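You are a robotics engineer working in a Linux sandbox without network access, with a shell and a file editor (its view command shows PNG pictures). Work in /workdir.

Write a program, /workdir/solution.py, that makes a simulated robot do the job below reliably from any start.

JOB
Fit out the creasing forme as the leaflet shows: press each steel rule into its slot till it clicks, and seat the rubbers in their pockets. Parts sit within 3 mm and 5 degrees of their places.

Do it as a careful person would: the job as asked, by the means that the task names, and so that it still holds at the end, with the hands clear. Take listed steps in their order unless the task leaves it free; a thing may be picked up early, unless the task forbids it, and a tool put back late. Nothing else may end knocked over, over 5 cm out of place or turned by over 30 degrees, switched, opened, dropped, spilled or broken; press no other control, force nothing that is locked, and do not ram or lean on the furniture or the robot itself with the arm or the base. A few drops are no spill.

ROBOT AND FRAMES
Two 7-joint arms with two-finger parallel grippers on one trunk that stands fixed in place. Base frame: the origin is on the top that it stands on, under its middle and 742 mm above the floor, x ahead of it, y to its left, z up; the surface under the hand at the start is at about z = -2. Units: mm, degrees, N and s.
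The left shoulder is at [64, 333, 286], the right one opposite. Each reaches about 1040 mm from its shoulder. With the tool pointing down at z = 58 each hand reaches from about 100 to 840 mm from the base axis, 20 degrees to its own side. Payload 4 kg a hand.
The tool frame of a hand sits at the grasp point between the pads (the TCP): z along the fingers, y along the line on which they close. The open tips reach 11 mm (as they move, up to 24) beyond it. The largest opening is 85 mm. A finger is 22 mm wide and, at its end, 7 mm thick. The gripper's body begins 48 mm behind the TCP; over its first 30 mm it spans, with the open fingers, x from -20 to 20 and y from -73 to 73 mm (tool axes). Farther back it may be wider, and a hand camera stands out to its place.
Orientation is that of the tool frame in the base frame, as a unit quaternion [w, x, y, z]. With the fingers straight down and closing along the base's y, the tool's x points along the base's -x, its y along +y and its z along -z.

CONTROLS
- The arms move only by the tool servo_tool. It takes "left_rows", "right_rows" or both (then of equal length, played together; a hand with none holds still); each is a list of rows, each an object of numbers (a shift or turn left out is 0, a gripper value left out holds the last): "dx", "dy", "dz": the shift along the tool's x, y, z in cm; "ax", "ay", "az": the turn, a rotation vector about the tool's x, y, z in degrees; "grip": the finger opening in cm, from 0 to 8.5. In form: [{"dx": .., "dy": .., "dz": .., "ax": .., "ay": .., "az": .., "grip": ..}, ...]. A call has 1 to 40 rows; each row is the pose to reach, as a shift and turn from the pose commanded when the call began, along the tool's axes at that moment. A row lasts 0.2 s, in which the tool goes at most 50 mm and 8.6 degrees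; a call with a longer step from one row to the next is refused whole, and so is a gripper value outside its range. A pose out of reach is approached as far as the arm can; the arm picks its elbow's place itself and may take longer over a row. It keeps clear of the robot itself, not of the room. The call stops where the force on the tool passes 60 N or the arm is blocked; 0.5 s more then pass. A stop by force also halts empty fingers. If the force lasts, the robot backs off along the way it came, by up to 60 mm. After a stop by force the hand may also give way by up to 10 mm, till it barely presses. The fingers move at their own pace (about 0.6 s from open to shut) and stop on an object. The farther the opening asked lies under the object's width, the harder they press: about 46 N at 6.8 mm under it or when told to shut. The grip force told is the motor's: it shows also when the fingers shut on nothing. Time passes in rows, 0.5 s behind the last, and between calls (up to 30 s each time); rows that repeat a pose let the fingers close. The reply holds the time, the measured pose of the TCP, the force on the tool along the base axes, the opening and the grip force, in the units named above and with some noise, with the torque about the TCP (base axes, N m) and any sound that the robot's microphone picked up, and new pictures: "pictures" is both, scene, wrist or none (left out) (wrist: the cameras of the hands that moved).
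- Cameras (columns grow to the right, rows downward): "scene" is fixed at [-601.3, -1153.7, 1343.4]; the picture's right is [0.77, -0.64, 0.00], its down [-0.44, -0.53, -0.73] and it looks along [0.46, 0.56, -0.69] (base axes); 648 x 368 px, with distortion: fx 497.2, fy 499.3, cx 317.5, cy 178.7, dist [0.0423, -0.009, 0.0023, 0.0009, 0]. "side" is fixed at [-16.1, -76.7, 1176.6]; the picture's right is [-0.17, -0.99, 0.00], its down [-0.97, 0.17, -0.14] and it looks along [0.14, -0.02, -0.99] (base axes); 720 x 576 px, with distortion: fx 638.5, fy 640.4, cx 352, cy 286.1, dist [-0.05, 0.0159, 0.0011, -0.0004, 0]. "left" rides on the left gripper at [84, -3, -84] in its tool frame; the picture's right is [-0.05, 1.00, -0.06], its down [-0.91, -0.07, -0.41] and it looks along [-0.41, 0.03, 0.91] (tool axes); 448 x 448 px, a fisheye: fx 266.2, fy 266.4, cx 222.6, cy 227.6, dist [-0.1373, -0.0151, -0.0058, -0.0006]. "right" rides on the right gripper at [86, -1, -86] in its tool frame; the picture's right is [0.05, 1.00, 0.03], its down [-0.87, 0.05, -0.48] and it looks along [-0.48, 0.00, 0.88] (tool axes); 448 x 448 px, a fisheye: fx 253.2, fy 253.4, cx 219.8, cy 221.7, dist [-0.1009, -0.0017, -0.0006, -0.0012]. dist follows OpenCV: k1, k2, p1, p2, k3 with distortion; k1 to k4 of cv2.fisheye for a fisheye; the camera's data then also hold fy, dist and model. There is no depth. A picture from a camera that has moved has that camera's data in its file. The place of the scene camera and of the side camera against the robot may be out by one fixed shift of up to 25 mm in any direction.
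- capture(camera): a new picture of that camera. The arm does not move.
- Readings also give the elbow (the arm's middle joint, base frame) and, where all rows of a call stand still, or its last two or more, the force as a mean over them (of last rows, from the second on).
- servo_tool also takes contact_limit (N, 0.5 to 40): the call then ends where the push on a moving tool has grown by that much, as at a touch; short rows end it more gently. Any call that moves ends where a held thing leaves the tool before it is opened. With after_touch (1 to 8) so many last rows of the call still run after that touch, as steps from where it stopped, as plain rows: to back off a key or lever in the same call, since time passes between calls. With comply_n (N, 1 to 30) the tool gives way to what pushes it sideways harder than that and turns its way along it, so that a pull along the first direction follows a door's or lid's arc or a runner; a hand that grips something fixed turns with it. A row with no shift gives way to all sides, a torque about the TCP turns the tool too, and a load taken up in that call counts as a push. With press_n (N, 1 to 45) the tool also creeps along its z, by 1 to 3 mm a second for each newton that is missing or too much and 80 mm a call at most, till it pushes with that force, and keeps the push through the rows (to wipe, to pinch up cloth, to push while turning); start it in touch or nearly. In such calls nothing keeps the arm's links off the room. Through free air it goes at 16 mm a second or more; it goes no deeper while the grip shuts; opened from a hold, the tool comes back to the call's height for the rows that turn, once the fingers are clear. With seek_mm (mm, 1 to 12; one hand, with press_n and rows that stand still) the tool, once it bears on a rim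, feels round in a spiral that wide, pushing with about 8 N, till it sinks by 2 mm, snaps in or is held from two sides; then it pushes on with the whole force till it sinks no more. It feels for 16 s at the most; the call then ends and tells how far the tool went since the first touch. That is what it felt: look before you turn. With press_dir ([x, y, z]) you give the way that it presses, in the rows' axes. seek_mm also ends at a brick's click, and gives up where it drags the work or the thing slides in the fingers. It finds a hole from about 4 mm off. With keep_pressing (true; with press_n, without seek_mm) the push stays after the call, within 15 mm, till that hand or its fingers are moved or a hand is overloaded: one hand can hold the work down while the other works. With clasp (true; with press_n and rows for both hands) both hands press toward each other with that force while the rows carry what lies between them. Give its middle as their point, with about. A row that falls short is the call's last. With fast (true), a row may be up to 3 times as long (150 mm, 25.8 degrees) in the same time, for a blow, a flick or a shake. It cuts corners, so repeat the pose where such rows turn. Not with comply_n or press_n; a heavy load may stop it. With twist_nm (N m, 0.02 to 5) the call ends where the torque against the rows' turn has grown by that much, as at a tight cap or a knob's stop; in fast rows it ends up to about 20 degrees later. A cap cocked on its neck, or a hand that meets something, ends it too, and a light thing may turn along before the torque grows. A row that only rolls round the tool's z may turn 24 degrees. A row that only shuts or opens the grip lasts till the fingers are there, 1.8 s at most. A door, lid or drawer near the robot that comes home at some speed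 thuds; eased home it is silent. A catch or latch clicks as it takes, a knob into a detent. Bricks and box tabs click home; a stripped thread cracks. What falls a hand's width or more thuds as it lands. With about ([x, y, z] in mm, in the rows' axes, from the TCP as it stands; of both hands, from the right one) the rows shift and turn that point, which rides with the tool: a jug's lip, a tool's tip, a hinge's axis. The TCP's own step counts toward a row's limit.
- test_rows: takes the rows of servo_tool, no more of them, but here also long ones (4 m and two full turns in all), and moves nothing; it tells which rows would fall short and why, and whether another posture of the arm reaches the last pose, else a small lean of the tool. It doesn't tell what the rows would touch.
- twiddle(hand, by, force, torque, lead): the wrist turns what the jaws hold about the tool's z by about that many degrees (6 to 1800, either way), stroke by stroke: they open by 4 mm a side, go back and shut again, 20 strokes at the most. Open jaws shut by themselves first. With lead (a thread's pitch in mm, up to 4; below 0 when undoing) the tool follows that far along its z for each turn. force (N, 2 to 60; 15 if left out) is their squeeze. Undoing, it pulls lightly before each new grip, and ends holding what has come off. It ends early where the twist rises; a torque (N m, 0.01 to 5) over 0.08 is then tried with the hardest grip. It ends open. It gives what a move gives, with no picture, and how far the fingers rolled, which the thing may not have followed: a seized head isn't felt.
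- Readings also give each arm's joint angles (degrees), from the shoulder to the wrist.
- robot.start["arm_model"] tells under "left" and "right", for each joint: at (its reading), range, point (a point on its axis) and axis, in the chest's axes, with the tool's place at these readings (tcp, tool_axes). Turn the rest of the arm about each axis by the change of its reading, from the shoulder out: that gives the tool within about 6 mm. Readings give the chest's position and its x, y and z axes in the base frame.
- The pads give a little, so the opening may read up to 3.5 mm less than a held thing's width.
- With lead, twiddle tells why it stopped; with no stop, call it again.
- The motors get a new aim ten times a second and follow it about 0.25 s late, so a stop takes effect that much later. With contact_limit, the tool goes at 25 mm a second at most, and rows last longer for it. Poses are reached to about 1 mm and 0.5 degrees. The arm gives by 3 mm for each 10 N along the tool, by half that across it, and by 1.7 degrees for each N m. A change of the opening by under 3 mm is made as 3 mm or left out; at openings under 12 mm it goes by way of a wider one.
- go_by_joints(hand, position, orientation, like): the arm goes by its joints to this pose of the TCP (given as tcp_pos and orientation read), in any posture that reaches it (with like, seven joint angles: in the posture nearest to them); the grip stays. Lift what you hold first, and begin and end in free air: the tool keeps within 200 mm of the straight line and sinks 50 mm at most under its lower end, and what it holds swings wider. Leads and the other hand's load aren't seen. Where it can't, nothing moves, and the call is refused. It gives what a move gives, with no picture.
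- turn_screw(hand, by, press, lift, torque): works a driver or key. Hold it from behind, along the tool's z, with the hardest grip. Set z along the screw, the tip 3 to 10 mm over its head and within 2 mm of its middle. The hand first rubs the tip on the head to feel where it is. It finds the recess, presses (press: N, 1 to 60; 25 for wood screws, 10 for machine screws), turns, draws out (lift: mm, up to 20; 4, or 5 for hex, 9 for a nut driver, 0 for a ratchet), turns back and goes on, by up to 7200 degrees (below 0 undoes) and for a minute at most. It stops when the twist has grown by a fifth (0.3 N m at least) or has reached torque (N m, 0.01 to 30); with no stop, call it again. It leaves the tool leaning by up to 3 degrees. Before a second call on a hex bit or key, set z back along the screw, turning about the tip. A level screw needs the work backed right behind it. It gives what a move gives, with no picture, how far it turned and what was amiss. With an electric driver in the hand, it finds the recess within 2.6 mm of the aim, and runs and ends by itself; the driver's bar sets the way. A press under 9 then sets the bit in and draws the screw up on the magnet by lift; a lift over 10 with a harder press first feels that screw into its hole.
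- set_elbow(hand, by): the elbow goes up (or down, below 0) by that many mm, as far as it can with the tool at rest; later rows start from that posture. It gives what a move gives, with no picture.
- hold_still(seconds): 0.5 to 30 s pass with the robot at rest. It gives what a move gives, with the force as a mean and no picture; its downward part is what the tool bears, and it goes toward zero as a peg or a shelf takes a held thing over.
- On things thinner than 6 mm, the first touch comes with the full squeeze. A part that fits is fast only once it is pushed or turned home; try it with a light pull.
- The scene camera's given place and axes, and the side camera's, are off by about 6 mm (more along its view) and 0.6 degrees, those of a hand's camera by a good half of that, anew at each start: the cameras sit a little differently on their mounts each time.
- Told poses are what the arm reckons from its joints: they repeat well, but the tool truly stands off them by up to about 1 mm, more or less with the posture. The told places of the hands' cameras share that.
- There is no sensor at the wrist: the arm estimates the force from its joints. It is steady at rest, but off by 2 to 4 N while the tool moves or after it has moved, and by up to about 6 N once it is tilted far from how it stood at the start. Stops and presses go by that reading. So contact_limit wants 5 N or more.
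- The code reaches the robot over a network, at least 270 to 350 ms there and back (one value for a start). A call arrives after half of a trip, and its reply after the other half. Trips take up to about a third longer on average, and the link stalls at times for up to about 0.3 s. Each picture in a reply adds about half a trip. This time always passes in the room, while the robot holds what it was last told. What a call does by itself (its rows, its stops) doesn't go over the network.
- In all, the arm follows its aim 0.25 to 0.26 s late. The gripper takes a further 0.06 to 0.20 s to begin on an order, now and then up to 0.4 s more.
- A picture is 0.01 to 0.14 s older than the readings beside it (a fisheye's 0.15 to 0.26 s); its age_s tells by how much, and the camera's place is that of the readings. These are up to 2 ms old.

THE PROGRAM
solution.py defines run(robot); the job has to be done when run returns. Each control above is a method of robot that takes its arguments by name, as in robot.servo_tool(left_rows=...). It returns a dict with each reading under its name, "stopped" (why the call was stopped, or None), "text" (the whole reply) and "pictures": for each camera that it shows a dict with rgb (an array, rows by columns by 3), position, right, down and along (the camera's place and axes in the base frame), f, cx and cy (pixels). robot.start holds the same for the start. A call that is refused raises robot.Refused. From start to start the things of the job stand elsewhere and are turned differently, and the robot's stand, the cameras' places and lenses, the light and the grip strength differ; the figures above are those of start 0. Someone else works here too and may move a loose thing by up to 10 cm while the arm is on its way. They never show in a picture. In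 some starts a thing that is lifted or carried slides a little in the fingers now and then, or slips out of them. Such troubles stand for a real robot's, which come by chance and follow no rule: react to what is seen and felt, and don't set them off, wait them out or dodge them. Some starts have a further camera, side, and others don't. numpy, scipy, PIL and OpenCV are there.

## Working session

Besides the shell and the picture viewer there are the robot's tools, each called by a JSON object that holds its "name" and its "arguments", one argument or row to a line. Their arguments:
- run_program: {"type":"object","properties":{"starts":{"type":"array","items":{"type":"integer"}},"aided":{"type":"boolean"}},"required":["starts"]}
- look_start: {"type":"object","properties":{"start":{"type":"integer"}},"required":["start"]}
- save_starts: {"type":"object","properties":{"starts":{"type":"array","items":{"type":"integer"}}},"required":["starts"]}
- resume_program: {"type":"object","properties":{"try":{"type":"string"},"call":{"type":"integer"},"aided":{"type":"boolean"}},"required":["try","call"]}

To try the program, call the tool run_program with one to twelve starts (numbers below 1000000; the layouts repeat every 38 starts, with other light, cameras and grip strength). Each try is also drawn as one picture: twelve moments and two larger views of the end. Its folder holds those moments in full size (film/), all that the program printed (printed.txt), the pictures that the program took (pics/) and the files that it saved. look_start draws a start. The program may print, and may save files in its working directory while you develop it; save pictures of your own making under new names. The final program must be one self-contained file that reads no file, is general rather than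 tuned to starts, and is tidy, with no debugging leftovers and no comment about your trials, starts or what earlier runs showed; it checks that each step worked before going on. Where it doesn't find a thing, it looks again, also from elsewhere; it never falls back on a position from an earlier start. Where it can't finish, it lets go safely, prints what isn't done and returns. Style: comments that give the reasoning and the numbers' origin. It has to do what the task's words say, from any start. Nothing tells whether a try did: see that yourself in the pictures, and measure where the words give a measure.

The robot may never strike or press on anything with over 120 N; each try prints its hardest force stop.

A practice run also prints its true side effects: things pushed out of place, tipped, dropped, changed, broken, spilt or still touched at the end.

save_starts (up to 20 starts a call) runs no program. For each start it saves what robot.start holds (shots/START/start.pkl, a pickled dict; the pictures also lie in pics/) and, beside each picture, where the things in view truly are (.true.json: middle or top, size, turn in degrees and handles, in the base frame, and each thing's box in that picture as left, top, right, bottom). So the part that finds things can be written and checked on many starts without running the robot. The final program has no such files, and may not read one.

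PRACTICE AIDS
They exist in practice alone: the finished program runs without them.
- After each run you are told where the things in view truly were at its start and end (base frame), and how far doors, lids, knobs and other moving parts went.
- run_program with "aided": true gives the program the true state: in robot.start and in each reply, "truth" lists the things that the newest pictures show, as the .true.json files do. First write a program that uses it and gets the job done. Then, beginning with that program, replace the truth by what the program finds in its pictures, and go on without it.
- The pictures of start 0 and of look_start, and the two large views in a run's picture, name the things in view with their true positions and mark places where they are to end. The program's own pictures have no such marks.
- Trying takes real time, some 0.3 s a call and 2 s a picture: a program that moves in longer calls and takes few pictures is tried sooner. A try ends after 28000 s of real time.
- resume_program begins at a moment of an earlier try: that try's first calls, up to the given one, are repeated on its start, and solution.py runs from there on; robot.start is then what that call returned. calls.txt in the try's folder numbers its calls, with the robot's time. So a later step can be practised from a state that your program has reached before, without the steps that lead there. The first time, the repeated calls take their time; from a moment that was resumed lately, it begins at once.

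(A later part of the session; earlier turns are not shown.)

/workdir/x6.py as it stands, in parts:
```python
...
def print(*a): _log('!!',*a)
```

View /workdir/v/s30.png

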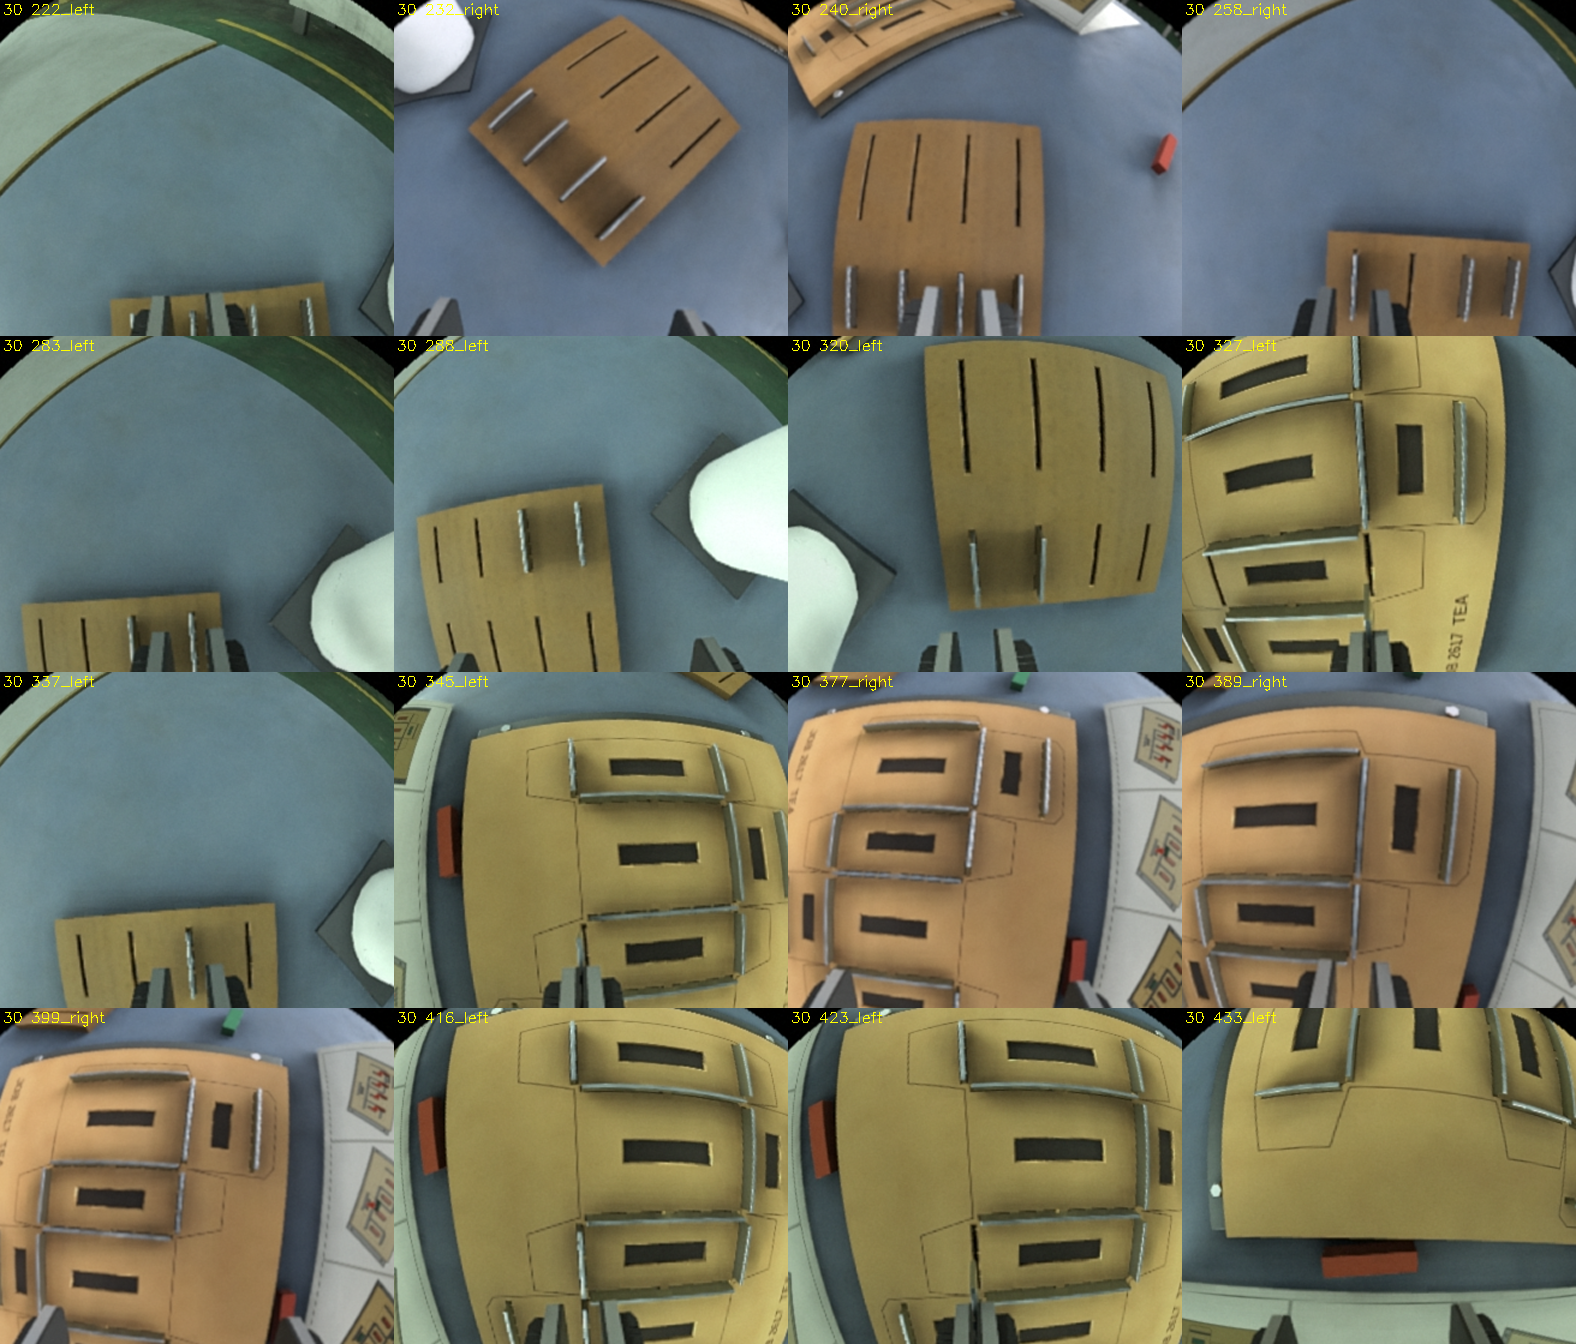

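View /workdir/v/s_other.png

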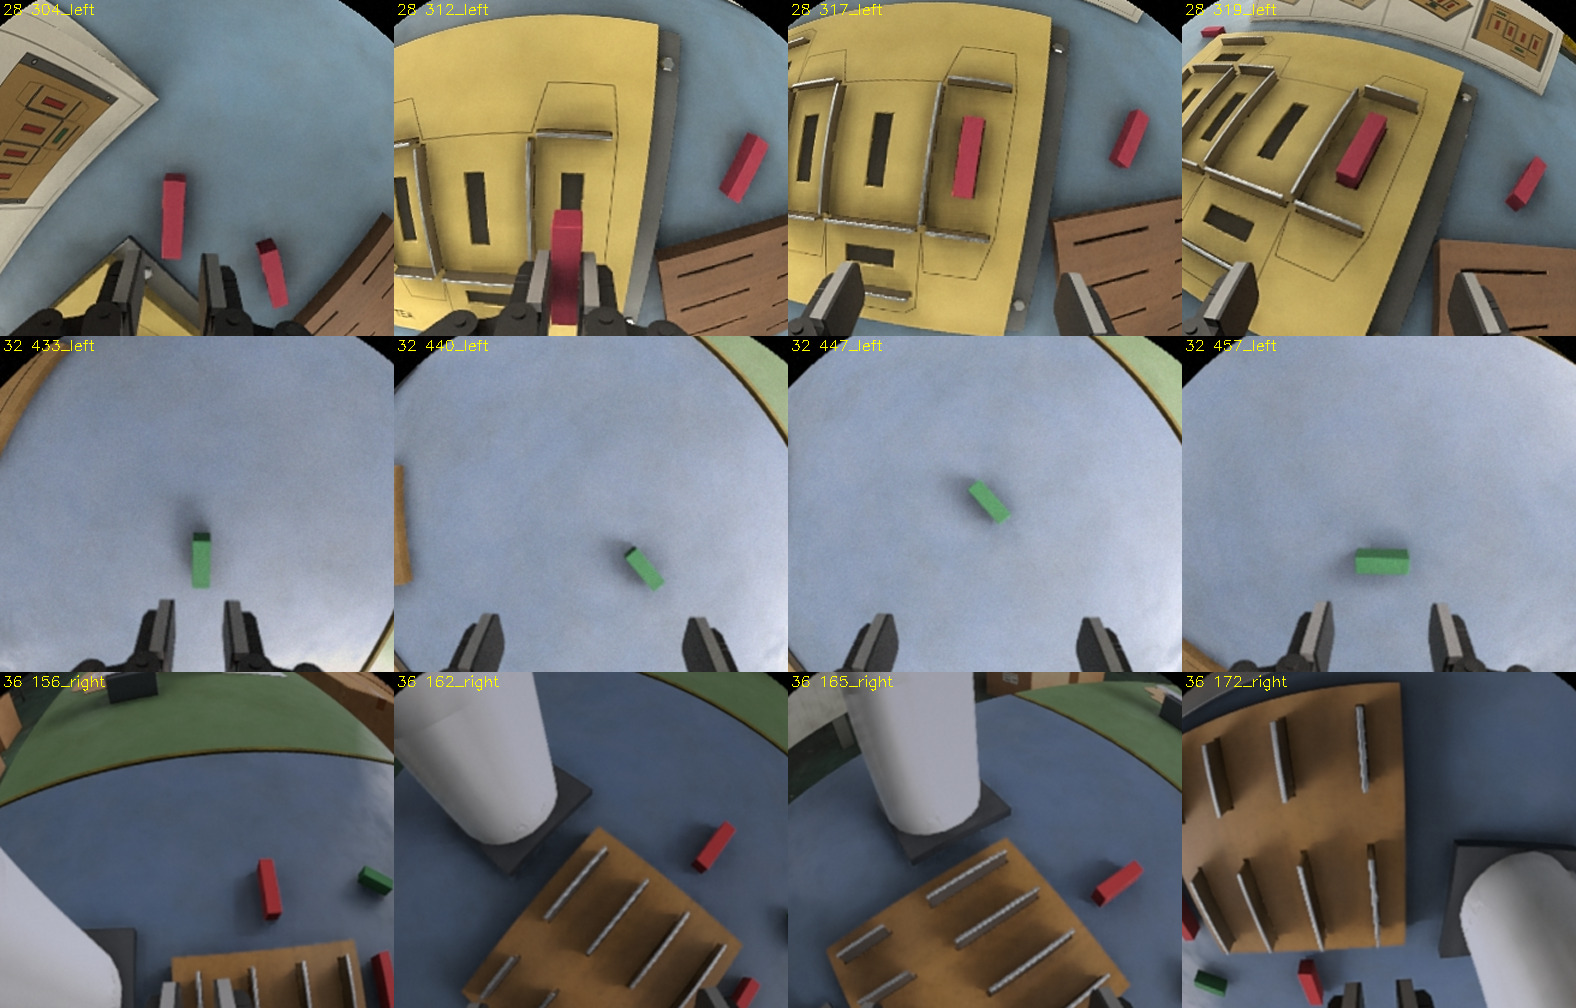

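```bash
cd /workdir && cp solution.py final_035.py && md5sum final_035.py runs/035_start30/solution.py && cp -r src src_v5 && sed -n '/^class Arm/,/^class [B-Z]/p' solution.py | head -230; sed -n 325,372p runs/035_start30/calls.txt | tr '\n' ';'
```

```text
6218e3b60bf53506e81c5c17f1a8083f  final_035.py
6218e3b60bf53506e81c5c17f1a8083f  runs/035_start30/solution.py
class Arm:
    """One arm with its hand and camera. Its owner supplies the room's obstacles."""

    def __init__(self, robot, side, cell):
        self.robot, self.side, self.cell = robot, side, cell
        self.mount = np.zeros(6)
        self.forme = None  # the forme as this arm reckons it, once its camera is calibrated
        self.aim = None
        self.parked = False
        self.load = []  # balls that fill out the part that was last gripped
        self.clicked = False  # set by any click heard in this arm's replies
        self.note(robot.start)

    def note(self, reply):
        """Takes in the readings. The aim is kept only while the tool really stands there."""
        w, x, y, z = reply[self.side + "_orientation"]
        self.position = np.array(reply[self.side + "_tcp_pos"])
        self.axes = Rotation.from_quat([x, y, z, w]).as_matrix()
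        self.joints = np.array(reply[self.side + "_joint angles"])
        self.force = np.array(reply[self.side + "_ft_force"])
        self.opening = max(reply[self.side + "_finger_gap"], 0.0)
        # The motor also shows its force when the fingers are shut on nothing.
        self.holds = reply[self.side + "_grip_force"] > 5 and self.opening > 1
        self.clicked |= any(sound in str(reply.get("heard")) for sound in ("snap", "click"))
        if self.aim is None or reply["stopped"] or not self.is_at(*self.aim, 1.0, 0.5):
            self.aim = self.position, self.axes
        return reply

    def is_at(self, position, axes, mm, degrees):
        return norm(self.position - position) < mm and norm(turn_of(self.axes.T @ axes)) < degrees

    def play(self, rows, **options):
        return self.note(self.robot.servo_tool(**{self.side + "_rows": rows}, **options))

    def move(self, position, axes=None, step=20.0, **options):
        """Goes straight to a pose, by step mm in each row."""
        start, start_axes = self.aim
        axes = start_axes if axes is None else axes
        shift, swing = (position - start) @ start_axes, turn_of(start_axes.T @ axes)
        count = int(np.clip(np.ceil(max(norm(shift) / step, norm(swing) / 6)), 1, 40))
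        whole = np.r_[shift / 10, swing]
        rows = [dict(zip(("dx", "dy", "dz", "ax", "ay", "az"), (whole * k / count).tolist()))
                for k in range(1, count + 1)]
        self.aim, self.parked = (np.array(position, float), axes), False
        return self.play(rows, **options)

    def settle(self, position, axes, step=20.0, **options):
        """Goes straight to a pose and makes sure of it: falling short isn't told as a stop."""
        for _ in range(3):
            if self.move(position, axes, step, **options)["stopped"]:
                raise Trouble("the hand met something on its way")
            if self.is_at(position, axes, 1.0, 0.5):
                return
        if not self.is_at(position, axes, 2.0, 1.2):
            raise Trouble("the arm falls short of a pose")

    def grip(self, opening):
        self.play([{"grip": float(np.clip(opening / 10, 0, 8.5))}] * 2)

    def touch(self, position, axes=None):
        """Creeps towards a pose, and tells whether something was met: 6 N is just over the noise."""
        return bool(self.move(position, axes, 1.0, contact_limit=6)["stopped"])

    def press(self, force, **options):
        """Pushes straight down, however the tool leans."""
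        self.aim = None
        self.play([{}] * 5, press_n=force, press_dir=(-self.axes[2]).tolist(), **options)

    def bear(self, force):
        """Shifts the motors' aim so that the tool bears straight down with about this force.

        The arm gives by 0.2 mm/N sideways and 0.4 mm/N or more upwards, but not squarely: a plain
        push also leans on the slot's wall with a quarter of its force, which jams a rule.
        """
        shift = (self.force - force * UP) * [0.2, 0.2, 0.4] @ self.axes / 10
        self.aim = None
        self.play([dict(zip(("dx", "dy", "dz"), (shift * k / 3).tolist())) for k in (1, 2, 3, 3, 3)])

    def ease(self):
        """A push leaves the motors' aim deep under the tool; the next move would start from there."""
        self.press(3)

    def release(self, opening):
        """Lets go of a part that stands on something. A sideways strain would fling the fingers at it."""
        for _ in range(5):
            if norm(self.force[:2]) > 3:
                self.bear(3)
        self.grip(opening)
        self.move(self.position + 60 * UP, step=31)

    def back_off(self):
        """Takes the fingertips straight up, well over all that lies on the bench."""
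        self.aim = self.position, self.axes
        self.move(np.r_[self.position[:2], max(self.position[2], self.cell.low_things().top + 75)], step=10)

    def look(self):
        reply = self.robot.capture(camera=self.side)
        hand = hand_boxes(self.position, self.axes, self.opening)
        return View(reply["pictures"][self.side], hand).correct(self.mount)

    def room_around(self, joints, balls, room):
        """Least distance of this arm, at rows of joint angles, from the robot and the room."""
        elbow, wrist, tcp, axes = forward(self.side, joints)
        hand = clearance(balls, tcp, axes, room + FIXTURES + [SHOULDERS[self.side]])
        shoulder = SHOULDER @ MIRROR[self.side]
        links = np.stack([shoulder + t * (elbow - shoulder) for t in (0.4, 0.6, 0.8, 1.0)]
                         + [elbow + t * (wrist - elbow) for t in (0.25, 0.5, 0.75)])
        arm = np.min([thing.distance(links) for thing in room + FIXTURES[:4]], (0, 1)) - 65
        return np.minimum(hand, arm)

    def posture_for(self, positions, axes, opening, carried_from=None):
        """The easiest posture that serves all positions: (cost, joints at the first) or None.

        The way there counts for more if a part is carried along it, from the given joint angles.
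        """
        joints = np.array([postures(self.side, position, axes) for position in positions])
        slack = joint_room(joints).min(0)
        usable = (slack.min(1) > 2) & (np.ptp(joints, axis=0).max(1) < 75)
        if not usable.any():
            return None
        joints, slack = joints[:, usable], slack[usable]
        room = self.cell.tall_things() + body(OTHER[self.side], PARKED)
        free = self.room_around(joints, hand_balls(opening), room).min(0)
        cost = (np.maximum(0, 1 - slack / [25, 15, 25, 10, 25, 15, 25]) ** 2).sum(1) * 3
        cost += 6 * np.maximum(0, 1 - free / 35) ** 2 + (SWIVEL[usable] / 70) ** 2
        # A straight shoulder or wrist makes the joints spin for a small move of the tool.
        cost += np.maximum(0, 1 - abs(joints[..., [1, 5]]).min(0) / 18).sum(1) * 2
        way = joints[0] - self.joints if carried_from is None else 2.5 * (joints[0] - carried_from)
        cost += (abs(way) / ([300] * 6 + [600])).max(1) + abs(joints[0, :, 2]) / 300
        cost[free < 4] = np.inf
        best = cost.argmin()
        return (cost[best], joints[0, best]) if np.isfinite(cost[best]) else None

    def go_easiest(self, choices, hover=0.0):
        """Goes over the easiest of several (cost, position, axes), and tells which pose that is."""
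        best = np.inf, None, None
        for cost, position, axes in sorted(choices, key=lambda choice: choice[0]):
            found = cost < best[0] and self.posture_for([position + hover * UP, position], axes, self.opening)
            if found and cost + found[0] < best[0]:
                best = cost + found[0], found[1], (position, axes)
        if best[1] is None:
            raise Trouble("a place is out of reach")
        self.travel(best[1])
        return best[2]

    def route(self, goal):
        """Joint angles to pass through so that hand and load stay clear of everything."""
        tips = [(0, sign * (self.opening / 2 + 4), tip_reach(self.opening) - 6, 13) for sign in (1, -1)]
        balls = np.vstack([hand_balls(self.opening), *tips, *(self.load if self.holds else [])])
        other = self.cell.arms[OTHER[self.side]]
        rooms = self.cell.tall_things() + body(other.side, other.joints), [self.cell.low_things()]
        # The way needn't be any clearer than its ends are.
        ends = np.array([self.joints, goal])
        margins = [min(20, self.room_around(ends, balls, room).min() - 3) for room in rooms]
        # The robot refuses postures at the very ends of its joints.
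        least, most = np.min([JOINT_MIN + 6, *ends], 0), np.max([JOINT_MAX - 6, *ends], 0)

        def corners(vias):
            return [self.joints, *np.clip(vias.reshape(2, 7), least, most), goal]

        def merit(vias):
            """Above zero for a clear way, and the higher the shorter and lower the hand's path is."""
            legs = zip(corners(vias), corners(vias)[1:])
            path = np.vstack([np.linspace(a, b, int(abs(b - a).max() / 3) + 2) for a, b in legs])
            lack = sum(np.maximum(margin - self.room_around(path, balls, room), 0).sum()
                       for margin, room in zip(margins, rooms))
            tcp = forward(self.side, path)[2]
            effort = norm(np.diff(tcp, axis=0)).sum() + 2 * tcp[:, 2].max() + 3 * len(path)
            return 1e4 * (lack == 0) - 5 * lack - effort

        def raised(joints, share):
            """Part of the way to an upright upper arm with the hand hanging high."""
            high = joints * [1, 0, 1, 0, 1, 0, 1] + [0, 0, 0, 80, 0, 95 * np.sign(joints[5]), 0]
            return joints + share * (high - joints)
        shares = sorted(itertools.product((0, 0.06, 0.2, 0.5, 1), repeat=2), key=sum)
        plain = np.array([np.r_[raised(self.joints, a), raised(goal, b)] for a, b in shares])
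        for vias in plain[:9 if self.holds else None]:
            if merit(vias) > 0:
                return corners(vias)
        scattered = np.repeat(plain, 12, 0) + np.random.default_rng(0).normal(0, 25, (12 * len(plain), 14))
        vias, best = narrow_in(lambda rows: [merit(row) for row in rows],
                               np.vstack([plain, scattered, np.tile(PARKED, 2)]), 12, 5)
        if best < 0:
            raise Trouble("no clear way for the arm")
        return corners(vias)

    def travel(self, goal):
        """Goes to a posture by the joints, in legs on which the tool keeps near a straight line."""
        corners = self.route(goal)
        self.parked = False
        for start, end in zip(corners, corners[1:]):
            if abs(end - start).max() > 1:
                self.leg(start, end)

    def leg(self, start, end):
        """One stretch of a route, halved while it curves or while the robot won't take it."""
        _, _, path, axes = forward(self.side, np.linspace(start, end, 13))
        off_line = Rod(path[0], path[-1] + 1e-3, 0).distance(path).max()
        if off_line < 90 and path[:, 2].min() > min(path[0, 2], path[-1, 2]) - 30:
            try:
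                return self.go_by_joints(path[-1], axes[-1], end)
            except self.robot.Refused:
                if abs(end - start).max() < 15:  # so short a way is the same by the tool's rows
                    return self.settle(path[-1], axes[-1], 15)
        self.leg(start, (start + end) / 2)
        self.leg((start + end) / 2, end)

    def go_by_joints(self, position, axes, joints):
        x, y, z, w = Rotation.from_matrix(axes).as_quat().tolist()
        reply = self.robot.go_by_joints(hand=self.side, position=position.tolist(),
                                        orientation=[w, x, y, z], like=joints.tolist())
        self.aim = position, axes
        if self.note(reply)["stopped"] or not self.is_at(position, axes, 8, 4):
            raise Trouble("the arm was stopped on its way")


# ---------------------------------------------------------------- knowing the bench

# Where the left hand looks from 450 mm up; the right one does so in mirror image.
FIRST_LOOKS = [(360, 380), (130, 150), (470, 60)]
FURTHER_LOOKS = [(700, 330), (780, 60), (200, 520), (520, 540), (300, 200), (560, 200), (40, 60)]

# A waiting part, the thing that tells its place (its rack, or itself) and its slot in that rack.
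Offer = collections.namedtuple("Offer", "part thing slot")


class Cell:
325 814.2 s go_by_joints;326 817.6 s go_by_joints;327 820.5 s go_by_joints;328 823.4 s go_by_joints;329 823.7 s capture;330 828.3 s go_by_joints;331 828.6 s capture;332 830.2 s go_by_joints;333 834.6 s go_by_joints;334 839.1 s go_by_joints;335 840.6 s go_by_joints;336 840.9 s capture;337 843.5 s servo_tool;338 844.7 s go_by_joints;339 848.3 s go_by_joints;340 851.8 s go_by_joints;341 852.1 s capture;342 855.0 s servo_tool;343 857.0 s servo_tool;344 858.6 s servo_tool;345 860.4 s servo_tool;346 861.8 s servo_tool;347 863.2 s servo_tool;348 866.6 s go_by_joints;349 868.4 s servo_tool;350 868.7 s capture;351 872.3 s go_by_joints;352 872.7 s capture;353 875.0 s go_by_joints;354 879.3 s go_by_joints;355 883.6 s go_by_joints;356 884.8 s go_by_joints;357 885.1 s capture;358 892.2 s go_by_joints;359 895.6 s go_by_joints;360 898.8 s go_by_joints;361 902.1 s go_by_joints;362 905.4 s go_by_joints;363 906.8 s servo_tool;364 910.3 s go_by_joints;365 913.9 s go_by_joints;366 914.2 s capture;367 917.1 s servo_tool;368 919.1 s servo_tool;369 920.7 s servo_tool;370 922.5 s servo_tool;371 924.4 s servo_tool;372 925.5 s go_by_joints;
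```

```bash
cd /workdir && cat build.sh lg.py; ls src
```

```text
cat src/a_geom.py dbg.py src/[b-z]*.py > solution.py; python3 -m py_compile solution.py
import sys,re
# lg.py run from to [filter]
r=sys.argv[1];a,b=int(sys.argv[2]),int(sys.argv[3]);flt=sys.argv[4] if sys.argv[4:] else None;n=0
for l in open(f'runs/{r}/log.txt'):
    m=re.match(r'\s+(-?\d+) ',l)
    if m: n=int(m.group(1))
    if not a<=n<=b or l.startswith('# route 0 0 0') or l.startswith('# STATE'): continue
    if flt and not re.search(flt,l): continue
    l=re.sub(r'\s+',' ',l).replace('[ ','[').replace(' ]',']').replace('<fit_one','').replace('<do_step','').replace('<fill_a_seat','').replace('<fit_all','')
    l=re.sub(r'stopped( in row \d+)? \(\w+ hand\):','STOP',l);l=re.sub(r'STOP the force on the tool changed.*','TOUCH',l)
    if m: l=re.sub(r'^ (\d+) [\d.]+ ',r'\1 ',l)
    elif flt: l='%d %s'%(n,l)
    print(l.strip()[:150])
a_geom.py
b_forme.py
c1_leaflet.py
c2_parts.py
c3_strays.py
d_kin.py
e_arm.py
f_cell.py
g_plan.py
h_job.py
```

```bash
cd /workdir && sh build.sh && cat dbg.py && grep -h -o -E "heard[^#]{0,80}" runs/034_*/log.txt | sed -E 's/[0-9.]+//g' | sort | uniq -c | sort -rn | head
```

```text
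import pickle as _pk, time as _time, inspect as _insp, sys as _sys
np.set_printoptions(precision=2,suppress=True,linewidth=200)
_PICS=[];_N=[-2]
import builtins as _b,os as _os
_LOG=None if _os.environ.get('OFFLINE') else open('log.txt','w')
def _log(*a): _b.print(*a,file=_LOG,flush=True)
def print(*a):
    _log(*(('!!',) if _LOG else ()),*a)
    if _LOG: _b.print(*a)
def debug(*a): _log('#',*a)
def _who():
    f=_sys._getframe(2);o=[]
    while f and len(o)<3:
        if f.f_code.co_name not in('note','play','look','<module>','run','<listcomp>','_run_code','_run_module_as_main'): o.append(f.f_code.co_name)
        f=f.f_back
    return '<'.join(o)
def debug_reply(arm,r):
    _N[0]+=1
    _log(' ',_N[0],r['clock'],arm.side[0],_who(),arm.position,'y%.1f t%.0f'%(yaw_of(arm.axes[:,0]),np.degrees(np.arccos(min(1,-arm.axes[2,2])))),'g',arm.opening,round(r[arm.side+'_grip_force']),'F',np.round(r[arm.side+'_ft_force']).astype(int),(r['stopped'] or '')[:70],r.get('heard') or '')
def debug_picture(arm,r):
    _N[0]+=1
    p=dict(r['pictures'][arm.side]);p['rgb']=cv2.imencode('.png',p['rgb'])[1];T=r.get('truth')
    _PICS.append(dict(screens=[_bx(b) for b in hand_boxes(arm.position,arm.axes,arm.opening)],side=arm.side,pic=p,mount=arm.mount.copy(),who=_who(),position=arm.position,axes=arm.axes,opening=arm.opening,forme=None if arm.forme is None else arm.forme.pose,truth=T,call=_N[0]))
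    s=''
    for t in T or []:
        d=(np.array(t['centre'])-arm.position)@arm.axes
        if norm(d-[0,0,24])<30: s+=' HELD %s %s yaw %.0f tilt %s'%(t['name'][:5],d,wrap(t['yaw']-yaw_of(arm.axes[:,0]),90),t['tilt'])
    _log(' ',_N[0],'picture',len(_PICS)-1,_who(),s)
def debug_dump(robot): _pk.dump(dict(pics=_PICS,start=robot.start),open('log.pkl','wb'))
_STATES={}
def _bx(b): return (b.centre,b.axes,b.size,b.kind)
def _state(c): return dict(arms={s:(a.mount,a.forme and a.forme.pose,a.parked) for s,a in c.arms.items()},forme=c.forme.pose,leaflet=[_bx(b) for b in c.leaflet],sighted=[(_bx(b),v) for b,v in c.sighted.items()],emptied=set(c.emptied),filled={k:_bx(b) for k,b in c.filled.items()})
def debug_state(c): _STATES[_N[0]]=_state(c);_log('# STATE',_N[0])
def debug_dump(robot): _pk.dump(dict(pics=_PICS,start=robot.start,states=_STATES),open('log.pkl','wb'))
def debug_restore(c,S):
    for s,(m,f,p) in S['arms'].items(): a=c.arms[s];a.mount=m;a.forme=None if f is None else Forme(f);a.parked=bool(abs(a.joints-PARKED).max()<10)
    c.forme=Forme(S['forme']);c.leaflet=[Box(*b) for b in S['leaflet']];c.sighted={Box(*b):v for b,v in S['sighted']};c.emptied=set(S['emptied']);c.filled={k:Box(*b) for k,b in S['filled'].items()}
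```

{"name": "run_program", "arguments": {
  "starts": [30,28],
  "aided": true
}}

```text
start 30: the program ran to its end; ended at 1264 s after 509 calls; force stops 0; side effects: none; picture: runs/036_start30/film.png
truly, at the start (base frame, mm): ejection rubber middle [168.0, 279.0, 3.0], turned -158.0 degrees; ejection rubber middle [455.0, -491.0, 3.0], turned 101.0 degrees; ejection rubber middle [495.0, -164.0, 3.0], turned -177.0 degrees; ejection rubber middle [327.0, 309.0, 3.0], turned 23.0 degrees; ejection rubber middle [115.0, -70.0, 3.0], turned 111.0 degrees; ejection rubber middle [441.0, 111.0, 3.0], turned 75.0 degrees; long creasing rule middle [297.0, 240.0, 14.0], turned 66.0 degrees; long creasing rule middle [283.0, 208.0, 14.0], turned 66.0 degrees; long creasing rule middle [269.0, 176.0, 14.0], turned 66.0 degrees; long creasing rule middle [255.0, 144.0, 14.0], turned 66.0 degrees; medium creasing rule middle [223.0, -349.0, 14.0], turned 47.0 degrees; medium creasing rule middle [250.0, -374.0, 14.0], turned 47.0 degrees; medium creasing rule middle [277.0, -399.0, 14.0], turned 47.0 degrees; medium creasing rule middle [305.0, -425.0, 14.0], turned 47.0 degrees; short creasing rule middle [163.0, -414.0, 14.0], turned 47.0 degrees; short creasing rule middle [190.0, -439.0, 14.0], turned 47.0 degrees
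truly, at the end (base frame, mm): ejection rubber middle [351.0, -135.0, 18.0], turned -92.0 degrees; ejection rubber middle [348.0, -196.0, 18.0], turned -92.0 degrees; ejection rubber middle [354.0, -72.0, 18.0], turned -92.0 degrees; ejection rubber middle [356.0, -10.0, 18.0], turned -92.0 degrees; ejection rubber middle [275.0, -131.0, 18.0], turned 88.0 degrees; ejection rubber middle [432.0, -13.0, 18.0], turned 88.0 degrees; long creasing rule middle [357.0, 27.0, 13.0], turned 88.0 degrees; long creasing rule middle [354.0, -48.0, 13.0], turned 88.0 degrees; long creasing rule middle [352.0, -97.0, 13.0], turned 88.0 degrees; long creasing rule middle [349.0, -171.0, 13.0], turned -92.0 degrees; medium creasing rule middle [250.0, -130.0, 13.0], turned 88.0 degrees; medium creasing rule middle [456.0, -14.0, 13.0], turned 88.0 degrees; medium creasing rule middle [299.0, -132.0, 13.0], turned 88.0 degrees; medium creasing rule middle [407.0, -13.0, 13.0], turned 88.0 degrees; short creasing rule middle [302.0, -70.0, 13.0], turned -92.0 degrees; short creasing rule middle [405.0, -74.0, 13.0], turned 88.0 degrees
Setback with a short rule: a part isn't seen where it was
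Setback with a short rule: a part isn't seen where it was
All rules are clicked in and all rubbers seated.

start 28: the program ran to its end; ended at 1084 s after 460 calls; force stops 0; side effects: none; picture: runs/036_start28/film.png
truly, at the start (base frame, mm): ejection rubber middle [388.0, -222.0, 0.0], turned -115.0 degrees; ejection rubber middle [540.0, 196.0, 0.0], turned -14.0 degrees; ejection rubber middle [471.0, -204.0, 0.0], turned 42.0 degrees; ejection rubber middle [370.0, 452.0, 0.0], turned -174.0 degrees; ejection rubber middle [453.0, 284.0, 0.0], turned -45.0 degrees; ejection rubber middle [178.0, 23.0, 0.0], turned -172.0 degrees; long creasing rule middle [269.0, 332.0, 12.0], turned 52.0 degrees; long creasing rule middle [248.0, 304.0, 12.0], turned 52.0 degrees; long creasing rule middle [226.0, 276.0, 12.0], turned 52.0 degrees; long creasing rule middle [204.0, 248.0, 12.0], turned 52.0 degrees; medium creasing rule middle [197.0, -238.0, 12.0], turned 104.0 degrees; medium creasing rule middle [234.0, -228.0, 12.0], turned 104.0 degrees; medium creasing rule middle [270.0, -219.0, 12.0], turned 104.0 degrees; medium creasing rule middle [307.0, -210.0, 12.0], turned 104.0 degrees; short creasing rule middle [219.0, -325.0, 12.0], turned 104.0 degrees; short creasing rule middle [256.0, -316.0, 12.0], turned 104.0 degrees
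truly, at the end (base frame, mm): ejection rubber middle [362.0, -33.0, 16.0], turned -95.0 degrees; ejection rubber middle [367.0, 31.0, 16.0], turned -95.0 degrees; ejection rubber middle [355.0, -95.0, 16.0], turned 85.0 degrees; ejection rubber middle [372.0, 92.0, 16.0], turned 85.0 degrees; ejection rubber middle [284.0, -25.0, 16.0], turned -96.0 degrees; ejection rubber middle [451.0, 86.0, 16.0], turned -95.0 degrees; long creasing rule middle [369.0, 55.0, 11.0], turned 85.0 degrees; long creasing rule middle [376.0, 130.0, 11.0], turned 85.0 degrees; long creasing rule middle [365.0, 5.0, 11.0], turned 85.0 degrees; long creasing rule middle [358.0, -70.0, 11.0], turned 85.0 degrees; medium creasing rule middle [475.0, 83.0, 11.0], turned 85.0 degrees; medium creasing rule middle [259.0, -23.0, 11.0], turned 85.0 degrees; medium creasing rule middle [425.0, 88.0, 11.0], turned 85.0 degrees; medium creasing rule middle [309.0, -28.0, 11.0], turned 85.0 degrees; short creasing rule middle [315.0, 35.0, 11.0], turned 85.0 degrees; short creasing rule middle [419.0, 25.0, 11.0], turned 85.0 degrees
Setback with a medium rule: a part slipped as it was lifted
All rules are clicked in and all rubbers seated.
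```

```bash
cd /workdir && python3 - <<'E'
import glob,os
L=[l.split() for l in open("runs/035_start30/calls.txt")]
caps=[int(l[0]) for l in L if l[3]=="capture"]
fs=sorted((os.path.basename(n)[:-4] for n in glob.glob("runs/035_start30/pics/*.png")),key=lambda n:int(n.split("_")[0]))
print(len(caps),len(fs))
print([(c,f) for c,f in zip(caps[::-1],fs[::-1]) if 260<c<360][::-1])
print(";".join(" ".join(l[:2]+l[3:]) for l in L[272:352]))
E
python3 lg.py 036_start30 255 310 | cut -c1-140
```

```text
78 82
[(265, '309_right'), (267, '311_right'), (269, '313_right'), (275, '320_left'), (282, '327_left'), (291, '337_left'), (299, '345_left'), (329, '377_right'), (331, '379_right'), (336, '384_right'), (341, '389_right'), (350, '399_right'), (352, '401_right'), (357, '406_right')]
273 700.1 go_by_joints;274 702.9 go_by_joints;275 703.2 capture;276 706.0 servo_tool;277 708.0 servo_tool;278 709.6 servo_tool;279 711.4 servo_tool;280 713.3 servo_tool;281 721.7 go_by_joints;282 722.0 capture;283 724.7 servo_tool;284 729.8 servo_tool;285 731.6 servo_tool;286 733.5 servo_tool;287 734.9 servo_tool;288 736.2 servo_tool;289 737.5 servo_tool;290 741.4 go_by_joints;291 741.8 capture;292 744.5 servo_tool;293 746.5 servo_tool;294 747.5 servo_tool;295 749.0 servo_tool;296 750.8 servo_tool;297 752.6 servo_tool;298 757.2 go_by_joints;299 757.5 capture;300 760.3 servo_tool;301 763.4 servo_tool;302 771.3 servo_tool;303 773.1 servo_tool;304 775.0 servo_tool;305 776.8 servo_tool;306 778.6 servo_tool;307 780.4 servo_tool;308 781.9 servo_tool;309 783.1 servo_tool;310 784.5 servo_tool;311 786.9 servo_tool;312 789.5 servo_tool;313 791.3 servo_tool;314 793.2 servo_tool;315 795.0 servo_tool;316 796.8 servo_tool;317 798.7 servo_tool;318 800.5 servo_tool;319 802.3 servo_tool;320 804.1 servo_tool;321 806.0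 servo_tool;322 807.8 servo_tool;323 809.8 servo_tool;324 810.8 servo_tool;325 814.2 go_by_joints;326 817.6 go_by_joints;327 820.5 go_by_joints;328 823.4 go_by_joints;329 823.7 capture;330 828.3 go_by_joints;331 828.6 capture;332 830.2 go_by_joints;333 834.6 go_by_joints;334 839.1 go_by_joints;335 840.6 go_by_joints;336 840.9 capture;337 843.5 servo_tool;338 844.7 go_by_joints;339 848.3 go_by_joints;340 851.8 go_by_joints;341 852.1 capture;342 855.0 servo_tool;343 857.0 servo_tool;344 858.6 servo_tool;345 860.4 servo_tool;346 861.8 servo_tool;347 863.2 servo_tool;348 866.6 go_by_joints;349 868.4 servo_tool;350 868.7 capture;351 872.3 go_by_joints;352 872.7 capture
255 l go_by_joints<leg<travel [179.8 -237.3 81.5] y-158.3 t45 g 85.2 0 F [0 0 2]
256 picture 43 look_at<look_round<look_for_rule
257 l go_by_joints<leg<leg [475.4 -34.1 170.5] y-102.0 t36 g 85.2 0 F [1 -2 2]
258 l go_by_joints<leg<leg [573.3 298.9 262.1] y-47.8 t24 g 85.2 0 F [1 2 2]
259 l go_by_joints<leg<leg [436. 598.7 358.3] y10.8 t11 g 85.2 0 F [-2 1 2]
260 l go_by_joints<leg<leg [155.9 712.7 452.9] y76.4 t0 g 85.2 0 F [-1 0 2]
261 r go_by_joints<leg<travel [195.3 -597.3 127.3] y44.8 t15 g 14.1 0 F [-2 0 1]
262 r grip<look_at<look_round [195.4 -597.3 127.2] y44.8 t15 g 85.2 0 F [-2 0 1]
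263 picture 44 look_at<look_round<look_for_rule
264 r go_by_joints<leg<travel [132.5 -589.8 81.8] y18.4 t45 g 85.2 0 F [-1 2 0]
265 picture 45 look_at<look_round<look_for_rule
266 r go_by_joints<leg<travel [225. -664.5 81.3] y82.9 t45 g 85.2 0 F [-1 2 2]
267 picture 46 look_at<look_round<look_for_rule
# PLAN short left [160.58 -412.04 13.88] [0. 0. 1.] 0 0 -10 [3.51 0. 29.] 14.063249375854088
268 r go_by_joints<leg<travel [156.2 -712.9 453.1] y-76.0 t0 g 85.2 0 F [-1 1 -1]
269 l grip<take [156.3 712.8 452.6] y76.2 t0 g 14.1 0 F [-1 0 2]
# route searched -2363.296694609362 1 [18.61 18.61] -12859.025172672355 False
270 l go_by_joints<leg<travel [263.1 382.1 392.3] y1.9 t52 g 14.1 0 F [0 -2 -2]
271 l go_by_joints<leg<travel [201.9 -129.2 226.2] y33.5 t49 g 14.1 0 F [1 -3 0]
272 l go_by_joints<leg<travel [162.5 -409.8 102.5] y47.0 t10 g 14.1 0 F [0 1 2]
273 picture 47 take
# SEEN [0.25 0.04 0.] -0.06546935286594646 1.0 0
274 l move<settle<take [163.2 -409.4 59.2] y47.0 t10 g 14.1 0 F [-1 0 1]
275 l move<settle<take [163.3 -409.3 42.9] y46.9 t10 g 14.1 0 F [-2 0 2]
276 l grip<take [163.2 -409.3 42.8] y46.9 t10 g 2.1 17 F [-2 0 2]
277 l move<take [163.5 -409.3 57.4] y46.9 t10 g 2.1 17 F [0 2 1]
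278 l move<take [163.1 -409.2 103.2] y46.9 t10 g 2.1 18 F [-1 -1 0]
279 l go_by_joints<leg<travel [300.8 -73.2 101.4] y-92.2 t10 g 2.1 17 F [0 -2 1]
280 picture 48 put HELD short [0.7 -0.09 28.7] yaw 0 tilt 0
# SEAT (-50, 24, 90) [0.01 -0.45 0.]
281 l move<settle<put [300.4 -74.2 59.6] y-92.0 t10 g 2.1 17 F [-3 0 0]
282 l move<touch<put [301.2 -74.2 42.5] y-92.2 t10 g 2.1 17 F [-2 0 0] TOUCH
# SHORT short 1.0403111433674468 1.0403111433674468 [-0.09 -0.25 -1.04]
283 l press<ease<press_home [301.2 -74.2 42.5] y-92.0 t10 g 2.1 18 F [-2 1 2]
284 l bear<press_home<put [301.1 -74.2 42.5] y-92.0 t10 g 2.1 17 F [0 -1 4]
285 l grip<release<put [300.3 -73.2 41.5] y-92.0 t10 g 14.1 0 F [0 0 0]
286 l move<release<put [300.2 -73.8 102.4] y-92.2 t10 g 14.1 0 F [-1 -1 0]
# PLAN short left [187.92 -437.3 13.88] [0. 0. 1.] 0 180 20 [5.66 -0. 29.76] 14.063249375854088
287 l grip<take [300.2 -73.7 101.7] y-92.0 t10 g 14.1 0 F [-1 -1 0]
288 l go_by_joints<leg<travel [191.3 -433. 103.7] y-133.0 t20 g 14.1 0 F [-3 1 3]
289 picture 49 take
# SEEN [0.28 0.7 0.] 0.07897386646441618 0.7432432432432433 0
290 l move<settle<take [192. -432.9 60.1] y-133.0 t20 g 14.1 0 F [1 0 3]
291 l move<settle<take [191.7 -432.4 43.3] y-132.9 t20 g 14.1 0 F [-1 0 2]
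292 l grip<take [191.9 -432.6 44.] y-133.0 t20 g 2.1 16 F [-1 0 1]
293 l move<take [192. -432.4 57.7] y-133.0 t20 g 2.1 17 F [1 1 3]
294 l move<take [191.9 -432.7 104.3] y-132.9 t20 g 2.1 17 F [0 0 3]
295 l go_by_joints<leg<leg [385.5 -279.4 104.2] y-106.4 t22 g 2.1 17 F [0 1 1]
296 l go_by_joints<leg<leg [404.8 -68.4 103.6] y-92.0 t20 g 2.1 17 F [-2 2 3]
297 picture 50 put HELD short [-4.16 -0.46 31.02] yaw 0 tilt 0
# SEAT (50, 24, 90) [-0.01 -0.01 0.]
298 l move<settle<put [403.9 -69. 59.9] y-92.3 t20 g 2.1 17 F [-2 1 3]
299 l move<settle<put [404.8 -68.7 61.2] y-92.3 t20 g 2.1 17 F [-2 -1 2]
300 l move<touch<put [404.6 -68.6 54.2] y-92.2 t20 g 2.1 17 F [-1 0 2] TOUCH
301 l press<put [404. -65.4 45.4] y-92.6 t21 g 2.1 17 F [-2 -1 3] STOP it sank and bears again, or is held from
# SHORT short 11.541101060355558 2.741101060355554 [-2.16 0.51 -3.7]
302 l bear<press_home<put [404.1 -65.4 45.3] y-92.7 t22 g 2.4 18 F [-4 2 14]
303 l bear<press_home<put [403.9 -66.5 40.8] y-92.7 t22 g 2.1 17 F [-2 3 13]
304 l bear<press_home<put [403.8 -66.5 39.4] y-92.8 t22 g 2.1 16 F [-5 3 28]
305 l press<ease<press_home [403.8 -66.6 39.5] y-92.7 t22 g 2.1 17 F [1 -2 4]
306 l bear<press_home<put [403.8 -66.6 39.5] y-92.7 t22 g 2.1 17 F [1 -2 4]
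307 l grip<release<put [403.1 -65.4 39.9] y-92.6 t21 g 13.5 0 F [1 2 7]
308 l move<release<put [402.3 -65.4 98.5] y-92.6 t21 g 14.1 0 F [-1 1 4]
309 l grip<press_on_edge<put [403. -65.2 98.1] y-92.5 t21 g 0.0 19 F [0 1 3]
310 l move<settle<press_on_edge [401.7 -75.8 62.5] y-92.6 t20 g 0.0 19 F [-2 1 2]
```

```bash
cd /workdir && python3 lg.py 036_start30 310 322 | cut -c1-150; grep -n "debug(" src/h_job.py | cut -c1-220; grep -E "PLAN (short|medium|long)|put +HELD (short|medi|long)|SHORT (short|medium|long)" runs/036_start30/log.txt | sed -E 's/ +/ /g' | cut -c1-120; sed -n '/^class Grip/,/def pose/p' src/g_plan.py; sed -n '/^def poking/,/^def /p' src/*.py
```

```text
310 l move<settle<press_on_edge [401.7 -75.8 62.5] y-92.6 t20 g 0.0 19 F [-2 1 2]
311 l move<touch<press_on_edge [402.4 -75.9 55.5] y-92.5 t20 g 0.0 18 F [-2 0 2] TOUCH
312 l bear<press_home<press_on_edge [402.2 -76.1 50.9] y-92.5 t20 g 0.0 18 F [0 0 6] snap
313 l press<ease<press_home [400.5 -76.2 51.5] y-92.7 t20 g 0.0 18 F [-1 2 3]
314 l bear<press_home<press_on_edge [400.9 -76.3 51.5] y-92.5 t20 g 0.0 18 F [-2 1 3]
315 l move<press_on_edge<put [402.2 -75.4 110.6] y-91.8 t20 g 0.0 19 F [-2 2 2]
# PLAN red left [494.51 -164.4 2.58] [0. 0. 1.] 0 90 0 [-0. -3. 18.55] 63.58123439635218
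316 l grip<take [402. -75.4 110.8] y-91.9 t20 g 63.6 0 F [0 1 2]
317 l go_by_joints<leg<travel [497.2 -164.3 80.5] y-176.9 t0 g 63.6 0 F [-2 0 1]
318 picture 51 take
# SEEN [0.12 -0.13 0.] -0.3444028934451353 1.0 0
319 l move<settle<take [497.7 -164. 38.9] y-177.4 t0 g 63.6 0 F [-2 0 3]
320 l move<settle<take [497.9 -164.7 21.2] y-177.3 t0 g 63.6 0 F [-2 0 3]
321 l grip<take [497.8 -164.7 20.9] y-177.3 t0 g 50.7 12 F [-2 0 3]
322 l move<take [497.8 -164.6 35.] y-177.3 t0 g 50.7 11 F [0 0 1]
26:        debug("PLAN", grip.kind, arm.side, offer.part.centre, offer.part.axes[2], grip.quarter, grip.yaw, grip.pitch, grip.picking[0], grip.opening)
135:        debug("SEAT", seat, home.centre - arm.forme.seated(kind, seat).centre)
147:        debug("SHORT", kind, first, proud, (arm.position - position) @ axes)
179:        debug("ASIDE", position)
190:        debug("DRAG", part.centre, part.axes[2], shift)
295:            debug(__import__("traceback").format_exc())
# PLAN long right [297.25 240.57 13.88] [0. 0. 1.] 0 0 0 [ 0. 0. 27.46] 14.063249375854088
# SHORT long 1.6472404131806186 1.6472404131806186 [-0.12 -0.04 -1.65]
# PLAN long right [283.33 207.95 13.88] [0. 0. 1.] 0 0 0 [ 0. 0. 27.46] 14.063249375854088
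# SHORT long 0.7477046177169981 0.7477046177169981 [-0.1 -0.26 -0.75]
# PLAN long right [269.18 175.88 13.88] [0. 0. 1.] 0 0 0 [ 0. 0. 27.46] 14.063249375854088
# SHORT long 0.9462613607739314 0.9462613607739314 [-0.55 -0.39 -0.95]
# PLAN long right [255.48 143.65 13.88] [0. 0. 1.] 0 0 0 [ 0. 0. 27.46] 14.063249375854088
# SHORT long 0.6473084760620864 0.6473084760620864 [-0.58 0.06 -0.65]
# PLAN medium right [ 276.89 -398.51 13.87] [0. 0. 1.] 0 180 20 [ 5.66 -0. 29.76] 14.062594768620336
# SHORT medium 0.6403434206792298 0.6403434206792298 [ 0.1 0.62 -0.65]
# PLAN medium right [ 304.62 -424.12 13.87] [0. 0. 1.] 0 180 10 [ 3.51 -0. 29. ] 14.062594768620336
# SHORT medium 0.8403036458785778 0.8403036458785778 [ 0.46 0.35 -0.77]
# PLAN medium left [ 249.71 -373.5 13.87] [0. 0. 1.] 0 180 10 [ 3.51 -0. 29. ] 14.062594768620336
# SHORT medium 1.234284398970125 1.234284398970125 [ 0.42 0.2 -1.18]
# PLAN medium left [ 221.89 -348.12 13.87] [0. 0. 1.] 0 0 0 [ 0. 0. 27.46] 14.062594768620336
# SHORT medium 0.735363029145681 0.735363029145681 [-1.08 -0.04 -0.74]
# PLAN short left [ 214.78 -464.31 13.87] [0. 0. 1.] 0 180 45 [ 9.26 -0. 28.18] 14.062594768620336
# PLAN short right [ 216.38 -463.55 13.87] [0. 0. 1.] 0 0 30 [-6.69 0. 29.73] 14.062594768620336
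# SHORT short 0.9407813686035738 0.9407813686035738 [ 0.51 -0.43 -0.79]
# PLAN short right [ 243.38 -488.68 13.87] [0. 0. 1.] 0 180 20 [ 5.66 -0. 29.76] 14.062594768620336
# SHORT short 0.8406977687533939 0.8406977687533939 [-0.29 0.26 -1. ]
# PLAN short left [ 161.75 -411.97 13.87] [0. 0. 1.] 0 180 30 [ 6.69 -0. 29.73] 14.062594768620336
# PLAN short left [ 160.58 -412.04 13.88] [0. 0. 1.] 0 0 -10 [ 3.51 0. 29. ] 14.063249375854088
# SHORT short 1.0403111433674468 1.0403111433674468 [-0.09 -0.25 -1.04]
# PLAN short left [ 187.92 -437.3 13.88] [0. 0. 1.] 0 180 20 [ 5.66 -0. 29.76] 14.063249375854088
# SHORT short 11.541101060355558 2.741101060355554 [-2.16 0.51 -3.7 ]
class Grip:
    """One way to hold a part, coming from the side that a roll by `quarter` degrees brings up.

    At a yaw of 90 or 270 degrees the hand takes the part by its ends.
    """

    def __init__(self, part, quarter, yaw, pitch, roll, shift, slack):
        self.kind, self.size = part.kind, part.size
        self.quarter, self.yaw, self.pitch, self.roll = quarter, yaw, pitch, roll
        side = Box(np.zeros(3), np.eye(3), part.size).rolled(quarter)
        self.width, breadth = side.size[[0, 1] if yaw % 180 else [1, 0]]
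        self.opening = self.width + slack
        self.height = side.size[2]
        # Only a rubber that stood upright sits squarely enough in the fingers for its pocket.
        self.serves_seat = quarter == 0 if part.kind in RULES else abs(part.axes[2, 2]) > 0.99
        self.pinch = part.kind in RULES and quarter % 180 != 0  # of a flat rule's edges, by touch
        # The tips stay 3 mm over the board when the part is home; a tumbled rubber needs half of that.
        sunk = (SLOT_DEPTH if part.kind in RULES else POCKET_DEPTH) / SIZE[part.kind][2]
        spare = 3 if abs(part.axes[2, 2]) > 0.7 else 1.5
        self.depth = 0 if self.pinch else self.height * (1 - sunk) - spare
        point = (self.height / 2 - self.depth) * UP + shift * heading(yaw)
        # A rolled hand rights the part between its pads as it lifts it.
        poses = [tips_at(point, yaw, pitch, lean, self.width) for lean in (roll, 0)]
        self.picking, self.holding = ((side.axes @ position, side.axes @ axes) for position, axes in poses)
        shares = np.linspace(-0.475, 0.475, 20)[:, None]
        face = (shares[:, None] * breadth * heading(yaw) + shares * self.height * UP) @ side.axes.T
        x, _, z = np.moveaxis((face - self.holding[0]) @ self.holding[1], -1, 0)
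        area = np.mean((abs(x) < 11) & (z < tip_reach(self.width) + 2 * self.pinch)) * breadth * self.height
        area *= 8 if self.pinch else 1  # sharp edges bite into the pads
        # Little of the pads on the part is a weak hold, a lean towards the camera spoils its view,
        # and a roll twists the part where it stands.
        self.cost = (120 / area if area > 18 else np.inf) + max(pitch / 18, -pitch / 9) + 18 / slack
        self.cost += abs(shift) / (20 if self.pinch else 8) + abs(roll) / (2 if part.kind in RULES else 4)
        if part.kind in RUBBERS and not self.serves_seat:
            self.cost += DETOUR * (2 if quarter % 180 else 1)

    def pose(self, part, picking=False):
def poking(point, yaw, pitch):
    """The tool pose that brings the lowest part of the shut fingertips to a point."""
    axes = tool_axes(yaw, pitch)
    return point - axes @ [-11 * np.sign(pitch), 0, tip_reach(0)], axes


def joint_turns(axis, angles):
```

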